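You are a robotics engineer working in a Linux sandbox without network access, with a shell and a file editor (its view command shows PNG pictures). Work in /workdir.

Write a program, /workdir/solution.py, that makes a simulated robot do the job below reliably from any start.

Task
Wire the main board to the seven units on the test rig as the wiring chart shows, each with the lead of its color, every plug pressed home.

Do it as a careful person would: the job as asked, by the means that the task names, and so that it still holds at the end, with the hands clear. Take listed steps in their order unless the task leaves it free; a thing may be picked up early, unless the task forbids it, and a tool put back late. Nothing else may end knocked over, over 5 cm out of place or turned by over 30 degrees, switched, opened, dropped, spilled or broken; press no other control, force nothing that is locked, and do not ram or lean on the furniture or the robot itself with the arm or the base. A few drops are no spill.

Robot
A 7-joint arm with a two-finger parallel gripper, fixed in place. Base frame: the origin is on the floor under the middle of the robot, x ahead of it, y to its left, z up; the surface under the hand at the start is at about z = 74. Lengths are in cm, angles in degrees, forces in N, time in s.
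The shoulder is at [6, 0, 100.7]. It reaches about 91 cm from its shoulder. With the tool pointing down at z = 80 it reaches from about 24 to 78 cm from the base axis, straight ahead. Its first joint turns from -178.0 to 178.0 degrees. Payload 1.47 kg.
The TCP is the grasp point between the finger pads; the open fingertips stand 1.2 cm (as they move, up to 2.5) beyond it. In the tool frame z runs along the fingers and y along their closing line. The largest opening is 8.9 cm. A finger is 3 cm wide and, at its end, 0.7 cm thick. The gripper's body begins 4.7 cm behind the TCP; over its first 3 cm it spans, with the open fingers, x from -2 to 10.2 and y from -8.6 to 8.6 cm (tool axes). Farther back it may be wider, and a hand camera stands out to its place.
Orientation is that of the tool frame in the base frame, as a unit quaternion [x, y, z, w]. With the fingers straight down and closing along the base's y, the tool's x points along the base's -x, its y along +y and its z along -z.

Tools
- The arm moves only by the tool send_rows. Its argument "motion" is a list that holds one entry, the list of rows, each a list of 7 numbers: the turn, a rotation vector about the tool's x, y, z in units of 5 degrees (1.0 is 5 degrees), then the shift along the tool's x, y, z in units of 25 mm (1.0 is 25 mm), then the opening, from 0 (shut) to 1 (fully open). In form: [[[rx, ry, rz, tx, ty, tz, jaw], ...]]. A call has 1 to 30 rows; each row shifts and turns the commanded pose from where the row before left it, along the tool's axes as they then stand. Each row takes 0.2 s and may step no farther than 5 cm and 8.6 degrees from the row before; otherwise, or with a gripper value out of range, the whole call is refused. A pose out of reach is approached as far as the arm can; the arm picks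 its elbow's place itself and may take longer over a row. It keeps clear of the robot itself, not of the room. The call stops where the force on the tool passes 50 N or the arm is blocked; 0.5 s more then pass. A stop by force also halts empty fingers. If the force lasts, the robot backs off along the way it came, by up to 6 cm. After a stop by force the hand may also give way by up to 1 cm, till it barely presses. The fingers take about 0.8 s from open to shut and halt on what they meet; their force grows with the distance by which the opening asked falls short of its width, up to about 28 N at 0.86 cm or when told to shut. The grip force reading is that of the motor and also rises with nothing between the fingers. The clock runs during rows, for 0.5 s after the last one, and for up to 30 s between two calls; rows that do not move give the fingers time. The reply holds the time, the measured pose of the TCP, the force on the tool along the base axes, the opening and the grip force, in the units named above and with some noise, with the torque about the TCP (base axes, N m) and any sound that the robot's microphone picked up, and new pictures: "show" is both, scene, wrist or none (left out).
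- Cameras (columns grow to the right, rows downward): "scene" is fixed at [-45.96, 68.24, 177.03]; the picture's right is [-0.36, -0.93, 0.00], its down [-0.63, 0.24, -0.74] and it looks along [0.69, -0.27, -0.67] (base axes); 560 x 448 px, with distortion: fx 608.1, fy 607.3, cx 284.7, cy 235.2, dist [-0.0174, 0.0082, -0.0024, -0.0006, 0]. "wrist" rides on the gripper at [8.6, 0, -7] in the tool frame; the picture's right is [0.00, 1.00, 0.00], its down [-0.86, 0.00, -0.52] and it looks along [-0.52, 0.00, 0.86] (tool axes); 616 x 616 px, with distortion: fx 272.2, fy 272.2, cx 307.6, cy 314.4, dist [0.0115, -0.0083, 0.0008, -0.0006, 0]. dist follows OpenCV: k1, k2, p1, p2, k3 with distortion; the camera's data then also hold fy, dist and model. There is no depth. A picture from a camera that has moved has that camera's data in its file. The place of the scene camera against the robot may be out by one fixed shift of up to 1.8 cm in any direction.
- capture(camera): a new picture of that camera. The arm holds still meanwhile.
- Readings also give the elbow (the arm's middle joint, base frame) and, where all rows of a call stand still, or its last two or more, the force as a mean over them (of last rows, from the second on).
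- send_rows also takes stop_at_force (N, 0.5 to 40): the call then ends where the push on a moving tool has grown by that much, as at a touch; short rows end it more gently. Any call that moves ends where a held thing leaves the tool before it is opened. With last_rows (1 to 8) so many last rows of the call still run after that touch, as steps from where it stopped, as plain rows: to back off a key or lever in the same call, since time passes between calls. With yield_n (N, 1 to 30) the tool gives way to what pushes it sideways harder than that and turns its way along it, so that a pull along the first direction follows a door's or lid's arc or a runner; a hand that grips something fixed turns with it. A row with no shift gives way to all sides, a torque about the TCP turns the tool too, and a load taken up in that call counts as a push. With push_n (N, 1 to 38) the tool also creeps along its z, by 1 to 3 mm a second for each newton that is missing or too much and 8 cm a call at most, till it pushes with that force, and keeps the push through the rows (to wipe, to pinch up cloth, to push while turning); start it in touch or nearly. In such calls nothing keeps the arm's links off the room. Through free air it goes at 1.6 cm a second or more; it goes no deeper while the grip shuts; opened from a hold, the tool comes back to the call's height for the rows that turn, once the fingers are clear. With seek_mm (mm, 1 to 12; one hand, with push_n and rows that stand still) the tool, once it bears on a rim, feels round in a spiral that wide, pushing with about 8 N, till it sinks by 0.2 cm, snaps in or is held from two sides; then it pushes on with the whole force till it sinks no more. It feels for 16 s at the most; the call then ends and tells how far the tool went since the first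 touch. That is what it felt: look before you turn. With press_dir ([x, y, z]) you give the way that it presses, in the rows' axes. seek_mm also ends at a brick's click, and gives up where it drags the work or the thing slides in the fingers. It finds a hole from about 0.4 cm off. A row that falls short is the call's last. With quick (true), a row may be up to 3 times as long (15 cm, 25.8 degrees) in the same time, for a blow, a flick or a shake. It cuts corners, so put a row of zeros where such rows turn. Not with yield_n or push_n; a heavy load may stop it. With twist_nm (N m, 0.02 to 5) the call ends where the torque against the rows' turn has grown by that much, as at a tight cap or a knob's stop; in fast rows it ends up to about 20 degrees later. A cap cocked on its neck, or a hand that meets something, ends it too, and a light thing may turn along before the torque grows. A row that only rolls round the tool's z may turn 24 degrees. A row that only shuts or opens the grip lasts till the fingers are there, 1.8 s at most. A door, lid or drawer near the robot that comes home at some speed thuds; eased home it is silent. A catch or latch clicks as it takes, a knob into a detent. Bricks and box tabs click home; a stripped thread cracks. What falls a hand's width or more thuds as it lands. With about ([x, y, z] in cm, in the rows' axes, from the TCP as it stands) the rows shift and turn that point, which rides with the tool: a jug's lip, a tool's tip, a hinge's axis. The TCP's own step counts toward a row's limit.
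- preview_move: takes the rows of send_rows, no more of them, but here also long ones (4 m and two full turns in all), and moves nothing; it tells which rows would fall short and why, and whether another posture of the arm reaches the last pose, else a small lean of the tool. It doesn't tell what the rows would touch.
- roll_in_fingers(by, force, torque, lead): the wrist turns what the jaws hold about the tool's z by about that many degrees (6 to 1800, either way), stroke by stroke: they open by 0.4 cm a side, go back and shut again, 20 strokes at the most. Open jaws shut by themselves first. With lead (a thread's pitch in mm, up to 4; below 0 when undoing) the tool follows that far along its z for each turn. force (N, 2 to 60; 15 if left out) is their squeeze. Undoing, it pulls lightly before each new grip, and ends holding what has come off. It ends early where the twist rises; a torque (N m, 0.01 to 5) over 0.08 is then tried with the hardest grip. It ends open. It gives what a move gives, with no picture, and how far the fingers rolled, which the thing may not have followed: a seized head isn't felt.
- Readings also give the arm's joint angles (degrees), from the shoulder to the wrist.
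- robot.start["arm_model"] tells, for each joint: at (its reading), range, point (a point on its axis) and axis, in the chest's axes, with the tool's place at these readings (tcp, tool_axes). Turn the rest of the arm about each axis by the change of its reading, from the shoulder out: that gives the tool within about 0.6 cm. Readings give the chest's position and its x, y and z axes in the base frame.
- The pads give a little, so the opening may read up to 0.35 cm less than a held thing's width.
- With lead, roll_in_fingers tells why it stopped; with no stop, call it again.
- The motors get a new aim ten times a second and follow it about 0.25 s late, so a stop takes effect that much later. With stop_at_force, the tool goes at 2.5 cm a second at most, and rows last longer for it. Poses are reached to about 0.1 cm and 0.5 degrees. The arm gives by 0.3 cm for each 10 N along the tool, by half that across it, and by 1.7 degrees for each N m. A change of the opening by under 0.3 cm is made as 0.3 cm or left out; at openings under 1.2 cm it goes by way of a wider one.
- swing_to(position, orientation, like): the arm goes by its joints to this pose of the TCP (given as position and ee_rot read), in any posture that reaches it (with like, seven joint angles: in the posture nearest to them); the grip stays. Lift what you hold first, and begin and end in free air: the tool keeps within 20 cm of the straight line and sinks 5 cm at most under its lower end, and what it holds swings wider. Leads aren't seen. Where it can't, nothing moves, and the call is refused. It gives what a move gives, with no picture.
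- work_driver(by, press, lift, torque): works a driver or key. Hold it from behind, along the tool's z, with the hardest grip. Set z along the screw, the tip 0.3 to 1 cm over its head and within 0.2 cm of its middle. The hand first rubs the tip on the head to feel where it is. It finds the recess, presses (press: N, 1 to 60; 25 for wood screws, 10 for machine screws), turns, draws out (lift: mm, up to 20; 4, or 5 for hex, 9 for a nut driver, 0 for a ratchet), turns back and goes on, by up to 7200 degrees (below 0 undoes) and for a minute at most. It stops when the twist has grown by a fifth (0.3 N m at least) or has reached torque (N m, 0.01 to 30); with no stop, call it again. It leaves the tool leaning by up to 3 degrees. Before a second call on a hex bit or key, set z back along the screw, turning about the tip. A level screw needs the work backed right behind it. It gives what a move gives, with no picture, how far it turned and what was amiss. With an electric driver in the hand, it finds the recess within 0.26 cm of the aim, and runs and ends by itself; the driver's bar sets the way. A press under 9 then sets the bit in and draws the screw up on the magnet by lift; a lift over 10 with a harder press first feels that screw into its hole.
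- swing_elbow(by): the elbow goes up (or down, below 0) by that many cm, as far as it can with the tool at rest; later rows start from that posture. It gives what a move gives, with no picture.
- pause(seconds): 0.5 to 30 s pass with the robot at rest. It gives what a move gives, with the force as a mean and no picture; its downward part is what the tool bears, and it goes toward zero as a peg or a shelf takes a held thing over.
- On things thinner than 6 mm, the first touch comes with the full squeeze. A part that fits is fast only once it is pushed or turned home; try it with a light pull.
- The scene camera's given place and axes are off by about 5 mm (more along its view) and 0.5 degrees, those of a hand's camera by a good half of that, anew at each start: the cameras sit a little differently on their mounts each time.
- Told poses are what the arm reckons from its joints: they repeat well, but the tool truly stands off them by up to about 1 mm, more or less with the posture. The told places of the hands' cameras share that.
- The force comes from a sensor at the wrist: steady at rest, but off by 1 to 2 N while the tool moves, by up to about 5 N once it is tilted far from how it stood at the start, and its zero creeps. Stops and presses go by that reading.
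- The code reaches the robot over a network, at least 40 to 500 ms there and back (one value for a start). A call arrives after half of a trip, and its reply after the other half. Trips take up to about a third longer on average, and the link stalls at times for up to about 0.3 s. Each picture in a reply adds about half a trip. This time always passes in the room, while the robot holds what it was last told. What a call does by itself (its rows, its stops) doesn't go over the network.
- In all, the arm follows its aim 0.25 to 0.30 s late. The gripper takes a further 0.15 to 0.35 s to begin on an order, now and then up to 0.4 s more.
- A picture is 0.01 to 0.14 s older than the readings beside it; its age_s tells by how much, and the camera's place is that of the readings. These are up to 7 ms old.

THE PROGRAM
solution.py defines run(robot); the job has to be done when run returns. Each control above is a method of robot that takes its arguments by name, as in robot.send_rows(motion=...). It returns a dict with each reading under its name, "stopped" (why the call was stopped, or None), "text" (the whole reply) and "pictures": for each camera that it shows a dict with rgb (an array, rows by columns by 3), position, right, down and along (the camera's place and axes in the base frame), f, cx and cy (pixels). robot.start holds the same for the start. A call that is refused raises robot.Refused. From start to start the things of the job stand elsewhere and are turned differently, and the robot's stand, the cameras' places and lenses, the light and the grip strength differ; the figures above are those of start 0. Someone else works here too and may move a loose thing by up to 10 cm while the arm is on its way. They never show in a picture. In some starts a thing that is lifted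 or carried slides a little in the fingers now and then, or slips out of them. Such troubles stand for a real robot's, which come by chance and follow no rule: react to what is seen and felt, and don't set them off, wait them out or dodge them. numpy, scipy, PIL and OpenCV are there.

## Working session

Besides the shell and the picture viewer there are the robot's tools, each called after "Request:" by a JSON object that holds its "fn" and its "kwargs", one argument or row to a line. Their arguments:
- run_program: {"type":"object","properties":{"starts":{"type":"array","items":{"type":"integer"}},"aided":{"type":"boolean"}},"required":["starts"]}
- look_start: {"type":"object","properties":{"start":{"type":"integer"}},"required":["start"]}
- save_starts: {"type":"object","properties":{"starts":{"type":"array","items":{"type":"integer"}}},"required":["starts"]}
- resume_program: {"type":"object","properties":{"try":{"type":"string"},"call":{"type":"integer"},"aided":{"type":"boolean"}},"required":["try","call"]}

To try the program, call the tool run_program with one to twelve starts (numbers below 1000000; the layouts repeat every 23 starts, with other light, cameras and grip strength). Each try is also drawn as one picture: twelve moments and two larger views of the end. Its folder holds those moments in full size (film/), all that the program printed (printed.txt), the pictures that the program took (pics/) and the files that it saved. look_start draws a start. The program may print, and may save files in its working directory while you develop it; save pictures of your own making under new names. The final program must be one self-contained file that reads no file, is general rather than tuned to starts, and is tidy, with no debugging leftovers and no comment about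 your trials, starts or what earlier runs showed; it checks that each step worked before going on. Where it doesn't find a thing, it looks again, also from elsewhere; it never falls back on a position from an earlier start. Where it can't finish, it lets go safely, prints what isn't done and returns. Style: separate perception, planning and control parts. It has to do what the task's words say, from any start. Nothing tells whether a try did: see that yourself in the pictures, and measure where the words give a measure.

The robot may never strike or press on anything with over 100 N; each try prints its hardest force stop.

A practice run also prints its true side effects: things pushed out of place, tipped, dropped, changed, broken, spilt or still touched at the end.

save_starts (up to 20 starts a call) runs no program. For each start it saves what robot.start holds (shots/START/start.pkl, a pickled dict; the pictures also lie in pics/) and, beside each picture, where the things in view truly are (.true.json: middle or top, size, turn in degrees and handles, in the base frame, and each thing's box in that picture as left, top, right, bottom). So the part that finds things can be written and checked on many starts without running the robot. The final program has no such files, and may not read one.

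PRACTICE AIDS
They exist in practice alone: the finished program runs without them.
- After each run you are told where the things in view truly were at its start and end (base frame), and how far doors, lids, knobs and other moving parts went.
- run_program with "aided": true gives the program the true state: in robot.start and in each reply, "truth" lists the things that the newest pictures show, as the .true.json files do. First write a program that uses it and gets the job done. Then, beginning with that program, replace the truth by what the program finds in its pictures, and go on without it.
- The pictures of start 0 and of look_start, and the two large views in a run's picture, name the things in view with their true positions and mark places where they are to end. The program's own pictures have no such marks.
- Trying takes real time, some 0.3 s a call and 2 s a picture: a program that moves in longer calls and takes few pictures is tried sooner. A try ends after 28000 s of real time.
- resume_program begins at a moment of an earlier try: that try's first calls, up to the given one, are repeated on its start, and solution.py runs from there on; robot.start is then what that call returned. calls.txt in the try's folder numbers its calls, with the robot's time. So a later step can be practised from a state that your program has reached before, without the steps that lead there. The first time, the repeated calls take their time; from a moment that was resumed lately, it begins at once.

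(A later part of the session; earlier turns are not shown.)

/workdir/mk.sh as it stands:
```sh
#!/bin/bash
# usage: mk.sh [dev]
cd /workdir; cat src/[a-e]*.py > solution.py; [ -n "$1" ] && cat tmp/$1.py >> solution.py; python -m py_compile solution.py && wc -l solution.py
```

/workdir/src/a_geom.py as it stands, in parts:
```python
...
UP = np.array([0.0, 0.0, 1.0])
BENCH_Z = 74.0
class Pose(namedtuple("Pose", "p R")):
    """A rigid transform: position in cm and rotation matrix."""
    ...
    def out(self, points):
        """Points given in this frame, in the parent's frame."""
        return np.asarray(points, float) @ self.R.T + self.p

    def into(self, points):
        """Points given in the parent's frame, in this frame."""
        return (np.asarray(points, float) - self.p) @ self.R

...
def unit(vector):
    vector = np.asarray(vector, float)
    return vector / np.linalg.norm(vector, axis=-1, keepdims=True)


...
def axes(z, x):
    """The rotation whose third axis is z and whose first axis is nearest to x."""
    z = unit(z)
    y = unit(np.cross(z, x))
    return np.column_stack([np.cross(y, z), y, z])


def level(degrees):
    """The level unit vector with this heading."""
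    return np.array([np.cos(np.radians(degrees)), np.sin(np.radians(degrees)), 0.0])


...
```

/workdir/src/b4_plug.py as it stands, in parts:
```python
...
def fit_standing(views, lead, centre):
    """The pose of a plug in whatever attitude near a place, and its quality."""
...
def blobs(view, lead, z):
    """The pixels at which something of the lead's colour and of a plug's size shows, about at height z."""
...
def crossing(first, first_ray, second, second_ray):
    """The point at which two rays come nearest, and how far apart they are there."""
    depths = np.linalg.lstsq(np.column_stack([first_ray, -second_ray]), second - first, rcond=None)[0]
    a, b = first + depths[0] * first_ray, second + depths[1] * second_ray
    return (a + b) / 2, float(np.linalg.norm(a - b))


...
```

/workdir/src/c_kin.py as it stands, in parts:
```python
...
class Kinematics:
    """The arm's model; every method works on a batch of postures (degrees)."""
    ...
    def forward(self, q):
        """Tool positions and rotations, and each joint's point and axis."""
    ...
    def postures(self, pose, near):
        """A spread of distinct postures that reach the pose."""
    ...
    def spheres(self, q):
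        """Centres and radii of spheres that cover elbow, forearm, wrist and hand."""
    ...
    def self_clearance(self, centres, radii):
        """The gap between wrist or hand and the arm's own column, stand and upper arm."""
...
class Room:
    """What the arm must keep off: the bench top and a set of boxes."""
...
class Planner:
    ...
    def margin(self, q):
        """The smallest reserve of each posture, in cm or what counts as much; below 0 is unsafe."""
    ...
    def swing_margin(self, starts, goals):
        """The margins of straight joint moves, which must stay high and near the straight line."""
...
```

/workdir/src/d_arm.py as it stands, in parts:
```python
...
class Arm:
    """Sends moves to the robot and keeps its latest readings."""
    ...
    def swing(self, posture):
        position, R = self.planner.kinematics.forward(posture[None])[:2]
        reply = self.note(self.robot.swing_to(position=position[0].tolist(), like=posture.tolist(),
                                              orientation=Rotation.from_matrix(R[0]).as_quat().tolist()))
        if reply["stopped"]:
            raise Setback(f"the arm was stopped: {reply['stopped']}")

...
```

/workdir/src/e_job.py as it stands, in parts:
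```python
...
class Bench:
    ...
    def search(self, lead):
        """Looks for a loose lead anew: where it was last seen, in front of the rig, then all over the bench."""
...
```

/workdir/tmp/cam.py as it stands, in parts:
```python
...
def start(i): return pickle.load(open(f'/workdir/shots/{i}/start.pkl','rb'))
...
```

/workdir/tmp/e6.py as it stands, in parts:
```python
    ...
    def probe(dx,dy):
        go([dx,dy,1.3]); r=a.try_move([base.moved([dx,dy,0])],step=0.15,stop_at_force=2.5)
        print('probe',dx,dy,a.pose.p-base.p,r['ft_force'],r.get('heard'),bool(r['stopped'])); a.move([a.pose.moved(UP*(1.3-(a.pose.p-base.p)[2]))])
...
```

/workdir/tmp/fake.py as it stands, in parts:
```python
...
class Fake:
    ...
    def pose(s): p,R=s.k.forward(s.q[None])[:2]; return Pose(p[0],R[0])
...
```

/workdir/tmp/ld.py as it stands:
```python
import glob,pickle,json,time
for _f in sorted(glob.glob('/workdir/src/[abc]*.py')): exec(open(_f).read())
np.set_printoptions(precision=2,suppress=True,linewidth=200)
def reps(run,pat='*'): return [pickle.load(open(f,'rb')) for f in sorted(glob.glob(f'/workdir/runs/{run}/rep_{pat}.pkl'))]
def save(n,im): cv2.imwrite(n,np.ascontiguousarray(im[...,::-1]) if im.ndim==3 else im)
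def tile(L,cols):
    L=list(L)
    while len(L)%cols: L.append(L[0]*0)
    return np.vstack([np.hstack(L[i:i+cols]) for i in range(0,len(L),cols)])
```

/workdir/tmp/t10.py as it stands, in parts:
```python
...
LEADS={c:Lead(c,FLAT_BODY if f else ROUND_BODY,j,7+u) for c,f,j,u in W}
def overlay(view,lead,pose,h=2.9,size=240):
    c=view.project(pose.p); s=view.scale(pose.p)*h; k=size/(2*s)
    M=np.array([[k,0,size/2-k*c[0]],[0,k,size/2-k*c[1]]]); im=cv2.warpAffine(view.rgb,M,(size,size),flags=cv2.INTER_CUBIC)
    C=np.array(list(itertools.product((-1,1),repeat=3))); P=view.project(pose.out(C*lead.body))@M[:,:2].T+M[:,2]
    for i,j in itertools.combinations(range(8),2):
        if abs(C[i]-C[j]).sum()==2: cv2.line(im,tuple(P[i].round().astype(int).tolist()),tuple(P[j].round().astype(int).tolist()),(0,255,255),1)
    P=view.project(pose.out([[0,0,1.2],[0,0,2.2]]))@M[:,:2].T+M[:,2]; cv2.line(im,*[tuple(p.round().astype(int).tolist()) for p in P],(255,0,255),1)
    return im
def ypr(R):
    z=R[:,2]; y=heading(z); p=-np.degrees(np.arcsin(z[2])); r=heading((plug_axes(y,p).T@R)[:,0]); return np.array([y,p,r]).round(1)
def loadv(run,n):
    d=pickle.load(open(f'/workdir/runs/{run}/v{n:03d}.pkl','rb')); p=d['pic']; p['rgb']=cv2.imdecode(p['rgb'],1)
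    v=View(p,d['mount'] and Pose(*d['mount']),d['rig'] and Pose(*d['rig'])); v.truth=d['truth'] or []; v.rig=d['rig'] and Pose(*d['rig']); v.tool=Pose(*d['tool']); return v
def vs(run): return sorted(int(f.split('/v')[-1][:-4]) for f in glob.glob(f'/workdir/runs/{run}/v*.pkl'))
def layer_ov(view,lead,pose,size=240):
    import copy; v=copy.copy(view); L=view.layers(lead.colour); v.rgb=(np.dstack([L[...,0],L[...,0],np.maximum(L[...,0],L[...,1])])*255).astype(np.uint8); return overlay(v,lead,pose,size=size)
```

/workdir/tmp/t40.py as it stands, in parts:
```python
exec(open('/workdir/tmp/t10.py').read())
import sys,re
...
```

View /workdir/tmp/a.png

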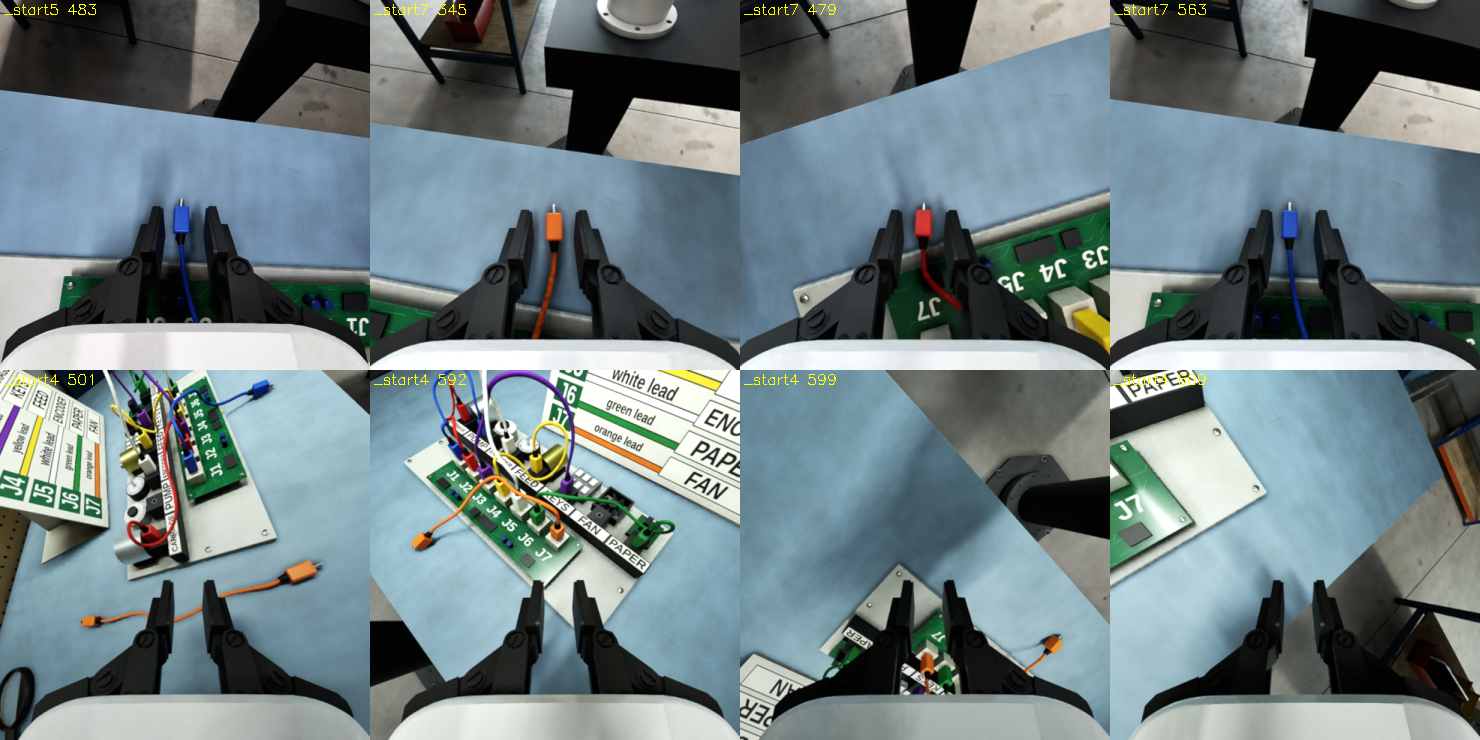

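```bash
cd /workdir; grep -h "blocked\|REFUSED\|swing" runs/01[357]_start*/log.txt | cut -c1-170; cat > tmp/t41.py <<'EOF'
exec(open('/workdir/tmp/t10.py').read())
import sys
L=[]
for a in sys.argv[1:]:
    run,n,c=a.split(':'); n=int(n); V=vs(run); i=V.index(n); views=[loadv(run,k) for k in V[i-1:i+1]]; lead=LEADS[c]; rig=views[0].rig
    rays=[[v.rays([p])[0] for p in blobs(v,lead,BENCH_Z+1.2)] for v in views]
    print(a,V[i-1:i+1],[np.round(blobs(v,lead,BENCH_Z+1.2)).tolist() for v in views])
    for f,s in itertools.product(*rays):
        place,miss=crossing(views[0].camera.p,f,views[1].camera.p,s)
        if miss<1.5:
            P,q=fit_standing(views,lead,place); print('  ',rig.into(place),round(miss,2),rig.into(P.p),ypr(rig.R.T@P.R),round(q,2))
            L+=[overlay(v,lead,P,size=200) for v in views]+[layer_ov(v,lead,P,size=200) for v in views]
    print([rig.into(t['centre']) for t in views[1].truth if t['name']==c+' plug'])
if L: save('tmp/a.png',tile(L,8))
EOF
python -c "
exec(open('/workdir/tmp/t10.py').read())
print([k for k in vs('015_start4') if 580<k<645 or 125<k<145], [k for k in vs('015_start1') if 185<k<225])"; python tmp/t41.py 015_start4:133:purple 015_start4:592:orange
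```

```text
[17 30s] REFUSED swing_to it found no way there; nothing moved [ 18. -36.  57. 142.  25.  30.  14.]
[18 30s] REFUSED swing_to it found no way there; nothing moved [  7. -48.  64. 140.  45.  38.  -1.]
[92 154s] REFUSED swing_to it found no way there; nothing moved [ -6. -34.  72.  52.   9. 102. -10.]
[95 157s] REFUSED swing_to it found no way there; nothing moved [  7. -48.  64. 140.  45.  38.  -1.]
[96 157s] REFUSED swing_to it found no way there; nothing moved [ 18. -36.  57. 142.  25.  30.  14.]
[860 1469s] REFUSED swing_to it found no way there; nothing moved [  7. -48.  64. 140.  45.  38.  -1.]
[861 1469s] REFUSED swing_to it found no way there; nothing moved [ 18. -36.  57. 142.  25.  30.  14.]
[966 1649s] REFUSED swing_to it found no way there; nothing moved [ 27. -75.   1. 122. -16.  92.  -8.]
[254 445s] REFUSED swing_to it found no way there; nothing moved [ -72.  -49.   22.  110. -117.  -37.  -16.]
[712 1235s] REFUSED swing_to it found no way there; nothing moved [ -55.  -57.   27.  162. -133.  -31.  147.]
[713 1235s] REFUSED swing_to it found no way there; nothing moved [ -67.  -64.   31.  165. -119.  -40.  132.]
[715 1239s] REFUSED swing_to it found no way there; nothing moved [ 123.   58. -153.  162. -130.  -32.  144.]
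[329 507s]   swing [ 57.  59. -62.  89. -35. -16.  83.] off 17.0 None
[210 356s]   swing [-51. -66.  50. 128.   4.  59. 107.] off 24.0 None
[236 400s] REFUSED swing_to it found no way there; nothing moved [-54. -68.   3. 167.  33.  63. -63.]
[238 401s] REFUSED swing_to it found no way there; nothing moved [-72. -70.  14. 165.  46.  73. -74.]
[850 1364s] REFUSED swing_to it found no way there; nothing moved [ -72.   18.   19.  113. -130.  -57.   64.]
[17 35s] REFUSED swing_to it found no way there; nothing moved [ 18. -36.  57. 142.  25.  30.  14.]
[17 35s] REFUSED swing_to it found no way there; nothing moved [  7. -48.  64. 140.  45.  38.  -1.]
[234 429s] REFUSED swing_to it found no way there; nothing moved [-20. -55.  51. 160.  28.  29.  99.]
[234 429s] REFUSED swing_to it found no way there; nothing moved [-15. -51.  46. 161.  16.  27. 108.]
[261 487s]   swing [ 20. -49. -27. 134.  28. -20. -72.] off 78.0 None
[338 705s]   swing [ 42.  -3. -24. 116. -65.   6. -30.] off 16.0 None
[711 1473s] REFUSED swing_to it found no way there; nothing moved [-34. -57.  64. 143.  54.  33.  33.]
[840 1694s] REFUSED swing_to it found no way there; nothing moved [ -1. -20.  80. 114. -39. 114.  35.]
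[841 1698s] REFUSED swing_to it found no way there; nothing moved [ -6. -59.  50. 160.  16.  37. 118.]
[16 31s] REFUSED swing_to it found no way there; nothing moved [ -3. -58.  47. 155.  27.  44.  21.]
[184 344s]   swing [-29. -51. -30. 141. -62.   6.  11.] off 29.0 None
[210 389s]   swing [ 23. -63. -53. 140.  49.  -8.  -9.] off 43.0 None
[689 1219s] REFUSED swing_to it found no way there; nothing moved [ -71.  -37.  -16.  150. -153.  -65.   84.]
[782 1410s] REFUSED swing_to it found no way there; nothing moved [-38. -64. -13. 136.  60.  29. -23.]
[796 1446s]   swing [  5. -55. -60. 132. -41. -25.  81.] off 32.0 None
[846 1549s] REFUSED swing_to it found no way there; nothing moved [-47. -83.  20. 136.  63.  18. -26.]
[865 1595s] REFUSED swing_to it found no way there; nothing moved [ -71.  -37.  -16.  150. -153.  -65.   84.]
[1237 2274s] REFUSED swing_to it found no way there; nothing moved [ -71.  -37.  -16.  150. -153.  -65.   84.]
[553 919s]   swing [ 11.   0.  13. 127. 130. -60.  10.] off 42.0 None
[555 922s] REFUSED swing_to it found no way there; nothing moved [ 125.   62. -119.  152.   25.   44.  121.]
[557 928s] REFUSED swing_to it found no way there; nothing moved [-52. -57.  58. 153.  16.  42. 127.]
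[308 555s] REFUSED swing_to it found no way there; nothing moved [ 164.   66. -114.  138.   42.   56.   27.]
[579 1046s] REFUSED swing_to it found no way there; nothing moved [-54. -68.   3. 167.  33.  63. -63.]
[603 1096s] REFUSED swing_to it found no way there; nothing moved [-74. -57.  38. 139.  65.  63. -17.]
[708 1315s] REFUSED swing_to it found no way there; nothing moved [-53. -60.  23. 127.  54.  55. -35.]
[276 485s] REFUSED swing_to it found no way there; nothing moved [-12. -48.  50. 150.  27.  37.  18.]
[277 486s] REFUSED swing_to it found no way there; nothing moved [-21. -58.  56. 149.  42.  44.   6.]
[483 850s] REFUSED swing_to it found no way there; nothing moved [ -68.  -54.   47.  143. -160.  -43.  -77.]
[483 852s]   swing [ -76.  -62.   46.  145. -147.  -48.  -92.] off 12.0 the arm was blocked; the commanded pose is now the measured one
[483 852s]   > the arm was blocked; the commanded pose is now the measured one heard None F [-1.4, 0.2, -0.6] w 2.2
[483 852s] SETBACK inspect the arm was stopped: the arm was blocked; the commanded pose is now the measured one w 2.2 q [ -64.  -50.   42.  137. -150.  -37.  -97.]
[484 853s]   swing [  18.  -15.  -50.  137. -146.  -62.  -11.] off 92.0 the arm was blocked (forearm on the robot's body); the commanded pose is now the measured one
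[484 853s]   > the arm was blocked (forearm on the robot's body); the commanded pose is now the measured one heard None F [-1.6, -0.2, -0.6] w 2.2
[484 853s] SETBACK inspect the arm was stopped: the arm was blocked (forearm on the robot's body); the commanded pose is now the measured one w 2.2 q [ -64.  -50.   42.  
[601 1072s]   swing [-63.   6.  17. 127.  23. -40.  20.] off 101.0 None
[700 1274s] REFUSED swing_to it found no way there; nothing moved [-30. -49.  43. 121. -57. -14.  97.]
[701 1279s] REFUSED swing_to it found no way there; nothing moved [ 10. -46.  55. 143.   9.  50.  57.]
[730 1330s] REFUSED swing_to it found no way there; nothing moved [-45. -80. -16. 169.  11.  68. -53.]
[730 1330s] REFUSED swing_to it found no way there; nothing moved [-60. -76.  -5. 168.  26.  73. -67.]
[768 1399s] REFUSED swing_to it found no way there; nothing moved [-60. -76.  -5. 168.  26.  73. -67.]
[768 1399s] REFUSED swing_to it found no way there; nothing moved [-77. -76.   5. 167.  38.  82. -79.]
[768 1399s] REFUSED swing_to it found no way there; nothing moved [-45. -80. -16. 169.  11.  68. -53.]
[771 1403s] REFUSED swing_to it found no way there; nothing moved [-12. -48.  50. 150.  27.  37.  18.]
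[771 1403s] REFUSED swing_to it found no way there; nothing moved [-21. -58.  56. 149.  42.  44.   6.]
[105 174s] REFUSED swing_to it found no way there; nothing moved [-65. -55.   6. 161.  40.  62. -76.]
[521 866s] REFUSED swing_to it found no way there; nothing moved [-62. -63.  63. 147.  17.  56. 139.]
[187 330s]   swing [ -13.  -56.    3.  139. -102.  -14.   91.] off 187.0 None
[464 791s] REFUSED swing_to it found no way there; nothing moved [ -69.  -55.   48.  143. -159.  -44.  -78.]
[349 631s] REFUSED swing_to it found no way there; nothing moved [ 44. -49. -73. 131. -45.  47.  -6.]
[1304 2240s]   swing [-88. -84.  50. 123.  50.  78.  70.] off 20.0 None
[1311 2249s] REFUSED swing_to it found no way there; nothing moved [-29. -56.  16. 107.  -1.  88.  34.]
[1325 2279s] REFUSED swing_to it found no way there; nothing moved [-66. -55.   6. 160.  40.  63. -77.]
[1326 2281s] REFUSED swing_to it found no way there; nothing moved [-81. -57.  16. 158.  49.  71. -85.]
[1335 2297s] REFUSED swing_to it found no way there; nothing moved [-10. -58.  34. 118. -17.  85.  -6.]
[1345 2316s] REFUSED swing_to it found no way there; nothing moved [-81. -57.  16. 158.  49.  71. -85.]
[1346 2317s] REFUSED swing_to it found no way there; nothing moved [-66. -55.   6. 160.  40.  63. -77.]
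[1378 2363s] REFUSED swing_to it found no way there; nothing moved [ 107.   51. -153.  128.  132.    6.  -44.]
[1491 2557s] REFUSED swing_to it found no way there; nothing moved [  8. -48.  48. 149.  11.  45.  45.]
[1738 3071s] REFUSED swing_to it found no way there; nothing moved [-74. -55.  11. 159.  45.  67. -81.]
[1738 3071s] REFUSED swing_to it found no way there; nothing moved [-58. -54.   0. 160.  34.  59. -72.]
[15 30s] REFUSED swing_to it found no way there; nothing moved [ 18. -36.  57. 142.  25.  31.  14.]
[16 31s] REFUSED swing_to it found no way there; nothing moved [  7. -48.  64. 140.  45.  38.  -1.]
[216 401s] REFUSED swing_to it found no way there; nothing moved [-10. -20.  48. 145. -56.  13.  66.]
[303 577s] REFUSED swing_to it found no way there; nothing moved [ 12. -44.  84. 127.  -8.  50. 143.]
[303 577s] REFUSED swing_to it found no way there; nothing moved [ 10. -54.  83. 127.   7.  50. 132.]
[303 577s] REFUSED swing_to it found no way there; nothing moved [  8. -68.  81. 126.  24.  53. 119.]
[304 583s] REFUSED swing_to it found no way there; nothing moved [  4. -85.  76. 124.  43.  62. 106.]
[323 626s] REFUSED swing_to it found no way there; nothing moved [ 18. -36.  57. 142.  25.  31.  14.]
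[519 973s] REFUSED swing_to it found no way there; nothing moved [ -6. -59.  50. 160.  16.  37. 118.]
[519 973s] REFUSED swing_to it found no way there; nothing moved [  3. -52.  41. 161.  -1.  36. 131.]
[632 1164s]   swing [ 32. -50. -24. 136.  -2. -21. -44.] off 61.0 None
[17 34s] REFUSED swing_to it found no way there; nothing moved [ 18. -36.  57. 142.  25.  30.  14.]
[17 34s] REFUSED swing_to it found no way there; nothing moved [  7. -48.  64. 140.  45.  38.  -1.]
[16 32s] REFUSED swing_to it found no way there; nothing moved [ -3. -58.  47. 155.  27.  43.  21.]
[126, 131, 133, 139, 141, 582, 586, 588, 590, 592, 597, 599, 605, 607, 609, 611, 615, 617, 619, 621, 625, 627, 631, 633, 635, 637, 641, 643] [187, 189, 193, 195, 200, 202, 206, 208, 213, 215, 220, 222]
015_start4:133:purple [131, 133] [[[189.0, 368.0], [144.0, 320.0], [157.0, 304.0], [246.0, 257.0], [137.0, 362.0], [168.0, 291.0], [135.0, 354.0]], [[122.0, 437.0], [308.0, 271.0], [67.0, 474.0], [54.0, 424.0], [93.0, 379.0], [55.0, 460.0]]]
   [-3.63 -0.1   4.95] 0.09 [-3.4  -0.22  5.09] [134.   33.9  90.2] 0.58
   [-12.19  10.64   0.04] 0.57 [-12.24  11.1    1.21] [138.5  30.  169.9] 0.31
   [ 4.68 -2.21  9.28] 0.3 [ 4.52 -1.9   8.96] [-62.6 -18.1  96.2] 0.28
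   [ 4.79 -1.4   8.1 ] 1.33 [ 4.62 -1.72  8.01] [-62.1 -24.1 127. ] 0.32
   [ 11.77 -12.84   6.99] 0.5 [ 11.49 -13.05   6.13] [-79.8 -39.4  80.6] 0.59
   [ 2.53 -4.52 10.97] 0.44 [ 2.21 -4.53 10.7 ] [-56.  -16.5  48. ] 0.32
   [-0.41 -0.79 10.23] 0.73 [-1.03 -0.59  9.92] [-45.6 -20.   24.1] 0.35
   [-0.87  0.52  9.61] 0.16 [-1.62  0.89  9.03] [-42.8 -15.5  -0.7] 0.33
   [ 11.7  -12.97  11.6 ] 1.4 [ 12.01 -12.51  10.57] [ 99.7  28.2 104.8] 0.03
   [ 3.18 -4.74 11.22] 0.11 [ 2.35 -4.29 10.58] [-43.3 -13.8 -11.3] 0.45
   [ 0.65 -1.41 10.67] 1.32 [-0.36 -0.38 10.07] [ -50.2  -18.6 -168.5] 0.33
   [1.   0.12 9.6 ] 1.4 [0.35 0.58 9.19] [-47.3 -15.2 -14.9] 0.27
   [ 0.14 -0.04 10.02] 0.51 [-0.92  1.11  9.04] [ -56.3  -16.5 -174.4] 0.27
[array([ 10.67, -12.79,   1.16]), array([-3.47,  0.18,  4.96])]
015_start4:592:orange [590, 592] [[[309.0, 273.0], [344.0, 242.0], [280.0, 153.0], [332.0, 139.0], [226.0, 119.0], [323.0, 125.0], [389.0, 227.0], [382.0, 216.0], [374.0, 204.0], [206.0, 117.0], [367.0, 193.0], [361.0, 184.0], [348.0, 164.0], [324.0, 210.0], [265.0, 136.0]], [[312.0, 272.0], [89.0, 288.0], [350.0, 103.0], [436.0, 144.0], [453.0, 152.0], [365.0, 110.0], [380.0, 117.0], [469.0, 160.0], [394.0, 124.0], [409.0, 131.0], [305.0, 233.0]]]
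   [10.82 -0.15  4.91] 0.13 [10.78 -0.06  4.73] [ 98.8  63.2 105. ] 0.52
   [  9.33 -10.34  14.6 ] 0.67 [ 9.04 -9.77 14.1 ] [-172.4   50.6  118.4] 0.03
   [ 9.49 -9.97 15.34] 0.27 [ 8.99 -9.92 14.65] [  92.9   44.5 -128. ] -0.09
   [10.18 -0.1   9.02] 0.01 [10.06  0.05  8.19] [ 85.8  45.5 165.6] 0.21
   [ -63.79  191.92 -123.08] 0.19 [-60.75 185.83   1.93] [-19.5  60.  -79.2] 0.0
   [ 0.64 16.99  4.25] 0.96 [-0.63 19.64  2.6 ] [ 113.2   28.1 -119.9] 0.2
   [-0.11 21.    1.89] 0.05 [-0.12 22.27  1.14] [33.  11.7 60.5] 0.27
   [-0.82 25.53 -0.76] 1.36 [ 0.47 22.14  1.34] [ 48.7  31.6 162.6] 0.27
   [-1.95 20.52  2.06] 0.04 [-2.7  21.96  1.07] [-177.8    7.3 -148.7] 0.29
   [-2.91 25.01 -0.6 ] 1.25 [-0.98 22.13  1.18] [ 28.8  14.7 152.7] 0.25
   [ 9.97 -9.71 16.19] 0.81 [ 9.33 -9.62 15.39] [  88.8   40.8 -129.1] -0.09
   [12.5  17.07  4.94] 1.23 [12.19 20.92  2.64] [  90.8   29.  -131.8] 0.21
   [13.26 21.02  2.72] 0.28 [13.29 22.76  1.67] [17.8  5.  58.8] 0.35
   [11.18 -1.42 12.27] 1.32 [10.91 -1.26 11.65] [  84.9   34.8 -128.7] -0.15
   [ 9.74 -9.73 16.1 ] 1.02 [ 9.29 -9.58 15.37] [  89.3   41.2 -129. ] -0.1
   [10.88 16.73  5.03] 1.27 [10.37 20.7   2.66] [  94.3   29.2 -129.6] 0.21
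   [11.45 20.85  2.7 ] 0.29 [11.57 21.41  2.28] [  -8.5   -4.  -115.5] 0.25
   [12.2  25.29  0.2 ] 0.93 [12.63 23.04  1.51] [   3.1   -0.2 -123. ] 0.27
   [ 9.5  -9.75 16.01] 1.24 [ 9.19 -9.62 15.28] [  89.4   42.8 -128. ] -0.11
   [ 9.55 20.62  2.71] 0.29 [ 9.76 22.31  1.72] [20.5  6.6 58.5] 0.26
   [10.08 25.29  0.07] 0.98 [10.1  23.5   1.08] [167.6   9.  117.1] 0.26
   [ 50.74 -77.37  74.8 ] 0.16 [ 50.74 -77.37  74.8 ] [89.7 -0.   0. ] 0.0
   [ 9.28 -9.78 15.93] 1.44 [ 9.08 -9.67 15.21] [  89.7   44.1 -128.8] -0.13
   [ 8.1  24.54  0.37] 0.82 [ 8.14 23.31  1.07] [169.    8.2 117.5] 0.25
   [ 7.73 17.14  4.6 ] 1.09 [ 7.05 21.23  2.12] [  71.6   30.6 -168.7] 0.18
   [ 6.56 16.11  5.13] 1.3 [ 6.28 19.12  3.43] [ 71.9  33.8 162.3] 0.24
   [ 6.53 19.77  3.01] 0.42 [ 6.59 21.5   2.03] [16.3  4.  60.5] 0.32
   [ 3.82 17.98  3.87] 0.8 [ 3.29 20.51  2.42] [40.7 18.7 60.5] 0.25
   [ 3.51 21.92  1.58] 0.2 [ 3.12 21.8   1.53] [-176.1    4.8 -150.3] 0.28
   [ 3.31 26.34 -0.98] 1.49 [ 3.8  23.03  1.19] [66.6 25.2 81.8] 0.08
   [ 8.81 -9.99 15.08] 0.92 [ 8.61 -9.88 14.43] [ 101.2   42.8 -126.2] -0.06
   [ -1.14 114.4  -64.69] 1.46 [ -0.99 109.08   1.02] [-147.1    8.7  162.1] 0.0
numpy/_core/fromnumeric.py:3860: RuntimeWarning: Mean of empty slice.
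  return _methods._mean(a, axis=axis, dtype=dtype,
numpy/_core/_methods.py:136: RuntimeWarning: invalid value encountered in divide
  ret = um.true_divide(
Traceback (most recent call last):
  File "/workdir/tmp/t41.py", line 11, in <module>
    P,q=fit_standing(views,lead,place); print('  ',rig.into(place),round(miss,2),rig.into(P.p),ypr(rig.R.T@P.R),round(q,2))
        ~~~~~~~~~~~~^^^^^^^^^^^^^^^^^^
  File "<string>", line 159, in fit_standing
  File "<string>", line 73, in __init__
  File "<string>", line 47, in coverage
numpy.linalg.LinAlgError: SVD did not converge
```

```bash
cd /workdir; cat > tmp/t42.py <<'EOF'
exec(open('/workdir/tmp/ld.py').read())
import re
st=pickle.load(open('shots/4/start.pkl','rb')); K=Kinematics(st); print(K.points[0],K.low,K.high)
def show(q):
    q=np.array([q],float); c,r=K.spheres(q); sh=K.points[0]
    near=sh+UP*np.clip(c[0,:,2:]-sh[2],-100,0); g=np.linalg.norm(c[0]-near,axis=1)-r
    return g,c[0],K.self_clearance(c,r)[0]
g,c,s=show([-64,-50,42,137,-150,-37,-97]); print(g.round(1),s); print(c.round(1))
g,c,s=show([-76,-62,46,145,-147,-48,-92]); print(g.round(1),s)
seen=set()
for f in glob.glob('runs/01[357]_start*/log.txt'):
    for l in open(f):
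        m=re.search(r'REFUSED.*\[(.*)\]',l)
        if m and m[1] not in seen:
            seen.add(m[1]); q=[float(x) for x in m[1].split()]; g,c,s=show(q); print(int(q[3]),int(g[2:6].min()),int(g[6:].min()),round(s),end=' | ')
EOF
python tmp/t42.py; python - <<'EOF'
import cv2,glob
print(sorted(glob.glob('/workdir/runs/015_start4/film/*')))
EOF
```

```text
[  5.99   0.   100.68] [-175. -116. -175.   -3. -175.  -95. -175.] [175. 118. 175. 181. 175. 178. 175.]
[24.3 24.9 27.7 28.3 26.8 29.5 31.1 33.6 24.8 24.8 25.5 25.7 29.5 27.7 33.  30.2 27.2 27.8] 13.598360630110836
[[  0.4  19.5 122.5]
 [ -2.5  15.2 125.6]
 [ 10.6  16.8 128.4]
 [  7.7  12.5 131.4]
 [ 17.   12.  127.7]
 [ 25.2   9.7 127. ]
 [ 30.    1.1 126.3]
 [ 33.3   5.5 126.2]
 [ 26.3   5.  120.9]
 [ 29.2   2.7 117.5]
 [ 32.2   0.5 114.2]
 [ 33.5  -0.9 109.5]
 [ 36.3  -2.3 112.9]
 [ 35.3  -2.5 105.9]
 [ 39.4  -4.5 110.9]
 [ 37.2  -3.4 108.6]
 [ 31.7 -10.4 110.4]
 [ 32.   -6.9 111.5]]
[24.3 24.9 26.2 26.7 24.3 26.4 27.3 30.  21.8 20.6 20.2 19.8 23.4 21.4 26.3 23.7 19.2 20.5] 10.175628835110665
152 20 22 14 | 153 20 22 14 | 142 24 27 18 | 140 24 27 18 | 160 16 18 9 | 161 17 18 10 | 143 23 25 16 | 114 31 33 11 | 160 17 19 10 | 143 24 19 10 | 131 28 33 18 | 107 32 39 14 | 160 16 17 9 | 158 16 18 9 | 118 31 36 16 | 128 29 31 18 | 149 22 25 16 | 159 16 17 9 | 160 16 18 9 | 167 13 14 6 | 165 13 14 6 | 113 31 35 13 | 161 15 17 8 | 147 23 24 15 | 155 19 21 12 | 142 24 27 18 | 145 24 27 18 | 127 29 36 18 | 127 29 35 17 | 126 29 35 17 | 124 30 34 16 | 161 18 19 11 | 155 19 21 12 | 150 22 13 4 | 136 25 28 18 | 136 25 28 18 | 150 21 23 15 | 149 21 23 14 | 143 24 19 11 | 121 30 38 17 | 143 24 28 17 | 169 13 15 6 | 168 13 14 6 | 167 13 14 5 | 138 25 28 17 | 139 24 26 17 | 127 29 32 17 | 110 32 38 15 | 162 18 14 5 | 165 17 14 5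 | 162 18 14 6 | 52 36 58 14 | 122 30 31 15 | ['/workdir/runs/015_start4/film/00_0s.png', '/workdir/runs/015_start4/film/01_53s.png', '/workdir/runs/015_start4/film/02_92s.png', '/workdir/runs/015_start4/film/03_147s.png', '/workdir/runs/015_start4/film/04_234s.png', '/workdir/runs/015_start4/film/05_363s.png', '/workdir/runs/015_start4/film/06_512s.png', '/workdir/runs/015_start4/film/07_702s.png', '/workdir/runs/015_start4/film/08_869s.png', '/workdir/runs/015_start4/film/09_1072s.png', '/workdir/runs/015_start4/film/10_1266s.png', '/workdir/runs/015_start4/film/11_1533s.png']
```

View /workdir/runs/015_start4/film.png

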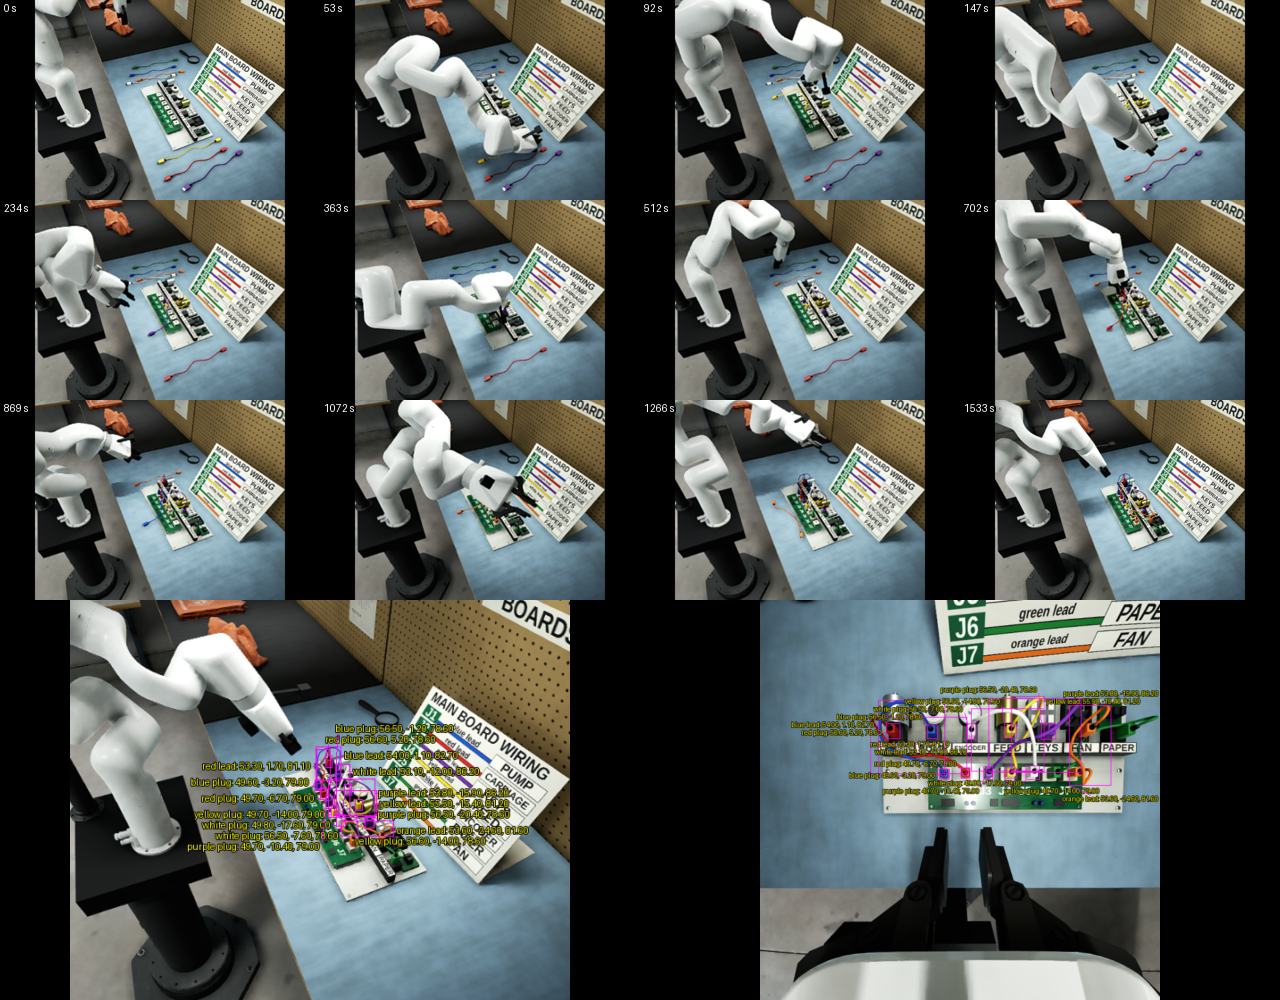

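```bash
cd /workdir; cat > tmp/t42.py <<'EOF'
exec(open('/workdir/tmp/ld.py').read())
import re
st=pickle.load(open('shots/4/start.pkl','rb')); K=Kinematics(st)
def show(q):
    q=np.array([q],float); c,r=K.spheres(q); sh=K.points[0]; p,R,pts,a=K.forward(q)
    s=np.linspace(0,1,30)[:,None]; line=pts[0,3]+s*(pts[0,5]-pts[0,3]); d=np.linalg.norm(line[:,:2]-[0,0],axis=1); i=d.argmin()
    return f'q2 {q[0,1]:.0f} q4 {q[0,3]:.0f} q6 {q[0,5]:.0f} near {line[i].round()} tcp {p[0].round()}'
print(show([-64,-50,42,137,-150,-37,-97]))
seen=set(); out=[]
for f in glob.glob('runs/01[357]_start*/log.txt'):
    for l in open(f):
        m=re.search(r'REFUSED.*\[(.*)\]',l)
        if m and m[1] not in seen:
            seen.add(m[1]); out.append(show([float(x) for x in m[1].split()]))
print('\n'.join(sorted(out,key=lambda s:int(s.split()[3]))[:34]))
EOF
python tmp/t42.py
```

```text
q2 -50 q4 137 q6 -37 near [  9.  15. 124.] tcp [ 41.  -6. 104.]
q2 -34 q4 52 q6 102 near [ -8.   7. 126.] tcp [ -2.  45. 138.]
q2 -56 q4 107 q6 88 near [  1.  11. 136.] tcp [ 30.  -1. 134.]
q2 -49 q4 110 q6 -37 near [ 10.  11. 132.] tcp [ 46.  -6. 138.]
q2 18 q4 113 q6 -57 near [ 12. -13. 127.] tcp [ 45. -21.  96.]
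q2 -20 q4 114 q6 114 near [ -3.   5. 129.] tcp [ 24.  25. 113.]
q2 -58 q4 118 q6 85 near [ -7.  12. 126.] tcp [ 31.  11. 127.]
q2 -49 q4 121 q6 -14 near [ -4.  14. 125.] tcp [ 44.  36. 137.]
q2 -75 q4 122 q6 92 near [ -1.  -3. 142.] tcp [ 21.   1. 130.]
q2 -85 q4 124 q6 62 near [-22.   8. 105.] tcp [ 7. 48. 99.]
q2 -68 q4 126 q6 53 near [-20.   6. 112.] tcp [ 7. 47. 99.]
q2 -44 q4 127 q6 50 near [-14.   2. 122.] tcp [ 8. 47. 99.]
q2 -54 q4 127 q6 50 near [-17.   5. 118.] tcp [ 8. 47. 98.]
q2 -60 q4 127 q6 55 near [  7.  13. 128.] tcp [ 45.  -1. 132.]
q2 51 q4 128 q6 6 near [ 11.  11. 128.] tcp [ 37. -27. 138.]
q2 -49 q4 131 q6 47 near [ -5. -19. 121.] tcp [ 46. -27.  99.]
q2 -64 q4 136 q6 29 near [ -2.  -1. 129.] tcp [ 26. -24. 141.]
q2 -83 q4 136 q6 18 near [  6.  14. 129.] tcp [ 29.   2. 148.]
q2 66 q4 138 q6 56 near [-10.  16. 115.] tcp [ 31.  34. 100.]
q2 -57 q4 139 q6 63 near [ 12.  13. 123.] tcp [ 48.  -9. 113.]
q2 -48 q4 140 q6 38 near [-10.   8. 121.] tcp [ 20.  44. 101.]
q2 -36 q4 142 q6 30 near [ -7.   4. 125.] tcp [ 20.  45. 101.]
q2 -36 q4 142 q6 31 near [ -7.   4. 125.] tcp [ 20.  44. 100.]
q2 -57 q4 143 q6 33 near [ -4.  18. 118.] tcp [ 47.  23. 104.]
q2 -55 q4 143 q6 -44 near [ 11.  16. 121.] tcp [33. -9. 99.]
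q2 -54 q4 143 q6 -43 near [ 10.  15. 121.] tcp [34. -9. 99.]
q2 -46 q4 143 q6 50 near [ -8.   7. 122.] tcp [ 27.  33. 100.]
q2 -20 q4 145 q6 13 near [  0.   5. 129.] tcp [45. 30. 97.]
q2 -63 q4 147 q6 56 near [  8.  20. 116.] tcp [41. -7. 99.]
q2 -48 q4 149 q6 45 near [ -6.   7. 122.] tcp [ 31.  28. 100.]
q2 -58 q4 149 q6 44 near [ -4.  15. 118.] tcp [ 40.  22. 101.]
q2 -37 q4 150 q6 -65 near [  2.   1. 125.] tcp [ 19. -14. 100.]
q2 -48 q4 150 q6 37 near [ -4.  11. 121.] tcp [ 40.  22. 101.]
q2 62 q4 152 q6 44 near [  7.  19. 116.] tcp [43. -4. 99.]
q2 -57 q4 153 q6 42 near [  6.  17. 118.] tcp [43. -5. 99.]
```

```bash
cd /workdir; cat > tmp/x_body.py <<'EOF'

def run(robot):
    import pickle
    arm=Arm(robot,Room()); K=arm.planner.kinematics; rng=np.random.default_rng(1); out=[]; acc=0
    home=arm.q.copy()
    while len(out)<260 and acc<110:
        b=rng.uniform(-70,70); pose=Pose(np.r_[(rng.uniform(30,46)*level(b))[:2],rng.uniform(104,118)],axes(unit([rng.normal(0,.4),rng.normal(0,.4),-1]),level(rng.uniform(0,360))))
        if pose.p[0]>38: continue
        Q=K.postures(pose,arm.q)
        if not len(Q): continue
        pts=K.forward(Q)[2]; line=pts[:,3,None]+np.linspace(0,1,20)[None,:,None]*(pts[:,5]-pts[:,3])[:,None]; d=np.linalg.norm(line[...,:2],axis=2).min(axis=1)
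        ok=(d<25)&(d>rng.uniform(0,16))&(arm.planner.margin(Q)>1)&(arm.planner.swing_margin(arm.q[None]+0*Q,Q)>=0)
        if not ok.any(): continue
        q=Q[rng.choice(np.flatnonzero(ok))]; before=arm.q.copy()
        try: arm.swing(q); r='ok'; acc+=1
        except robot.Refused as e: r='refused'
        except Setback as e: r=str(e); print(r)
        out.append((before,q,arm.q.copy(),r))
    pickle.dump(out,open('probe.pkl','wb')); print(len(out),acc)
EOF
./mk.sh x_body
```

```text
1776 solution.py
```

Request:
{"fn": "run_program", "kwargs": {
  "starts": [4],
  "aided": true
}}

```text
start 4: the program ran to its end; ended at 426 s after 134 calls; force stops 0; side effects: none; picture: runs/018_start4/film.png
truly, at the start (base frame, cm): red lead middle [49.3, -46.4, 74.3]; red plug middle [35.0, -47.6, 74.7], turned -85.0 degrees; red plug middle [63.6, -45.3, 74.7], turned -85.0 degrees; blue lead middle [56.0, 21.9, 74.3]; blue plug middle [41.8, 22.9, 74.7], turned -94.0 degrees; blue plug middle [70.3, 20.8, 74.7], turned -94.0 degrees; white lead middle [52.1, 14.6, 74.4]; white plug middle [37.9, 15.7, 74.6], turned -96.0 degrees; white plug middle [66.2, 12.7, 74.6], turned -98.0 degrees; yellow lead middle [49.9, -39.7, 74.3]; yellow plug middle [35.6, -39.6, 74.7], turned -91.0 degrees; yellow plug middle [64.2, -40.0, 74.7], turned -91.0 degrees; purple lead middle [54.7, -51.6, 74.3]; purple plug middle [40.5, -53.9, 74.6], turned -81.0 degrees; purple plug middle [68.8, -49.5, 74.6], turned -81.0 degrees; orange lead middle [58.6, 15.9, 74.4]
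truly, at the end (base frame, cm): red lead middle [49.3, -46.4, 74.3]; red plug middle [35.0, -47.6, 74.7], turned -85.0 degrees; red plug middle [63.6, -45.3, 74.7], turned -85.0 degrees; blue lead middle [56.0, 21.9, 74.3]; blue plug middle [41.8, 22.9, 74.7], turned -94.0 degrees; blue plug middle [70.3, 20.8, 74.7], turned -94.0 degrees; white lead middle [52.1, 14.6, 74.4]; white plug middle [37.9, 15.7, 74.6], turned -96.0 degrees; white plug middle [66.2, 12.7, 74.6], turned -98.0 degrees; yellow lead middle [49.9, -39.7, 74.3]; yellow plug middle [35.6, -39.6, 74.7], turned -91.0 degrees; yellow plug middle [64.2, -40.0, 74.7], turned -91.0 degrees; purple lead middle [54.7, -51.6, 74.3]; purple plug middle [40.5, -53.9, 74.6], turned -81.0 degrees; purple plug middle [68.8, -49.5, 74.6], turned -81.0 degrees; orange lead middle [58.6, 15.9, 74.4]
the arm was stopped: the arm was blocked (forearm on the robot's body); the commanded pose is now the measured one
the arm was stopped: the arm was blocked (arm near the robot's body); the commanded pose is now the measured one
134 110
```

```bash
cd /workdir; cat > tmp/t43.py <<'EOF'
exec(open('/workdir/tmp/ld.py').read())
import re
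st=pickle.load(open('shots/4/start.pkl','rb')); K=Kinematics(st)
D=pickle.load(open('runs/018_start4/probe.pkl','rb'))
im=np.full((900,1500,3),255,np.uint8)
def draw(q,col,t=1):
    pts=K.forward(np.array([q],float))[2][0]; P=pts[[3,5]]
    f=lambda p:(int(380-p[1]*9),int(520-p[0]*9)); g=lambda p:(int(1050+p[0]*9),int(850-(p[2]-80)*10))
    cv2.line(im,f(P[0]),f(P[1]),col,t); cv2.circle(im,f(P[0]),3,col,-1); cv2.line(im,g(P[0]),g(P[1]),col,t); cv2.circle(im,g(P[0]),3,col,-1)
for b,q,a,r in D:
    off=np.abs(q-a).max()
    if r=='ok': draw(a,(0,160,0))
    if r=='ok' and off>10: draw(q,(255,150,0))
    if r=='refused': draw(q,(0,0,255))
    if 'block' in r: draw(a,(0,0,0),3)
draw([-64,-50,42,137,-150,-37,-97],(0,0,0),3)
cv2.circle(im,(380,520),90,(0,0,0),1); cv2.circle(im,(380,520),180,(0,0,0),1)
cv2.imwrite('tmp/a.png',im); print(sum(r=='ok' and np.abs(q-a).max()>10 for b,q,a,r in D))
EOF
python tmp/t43.py
```

```text
0
```

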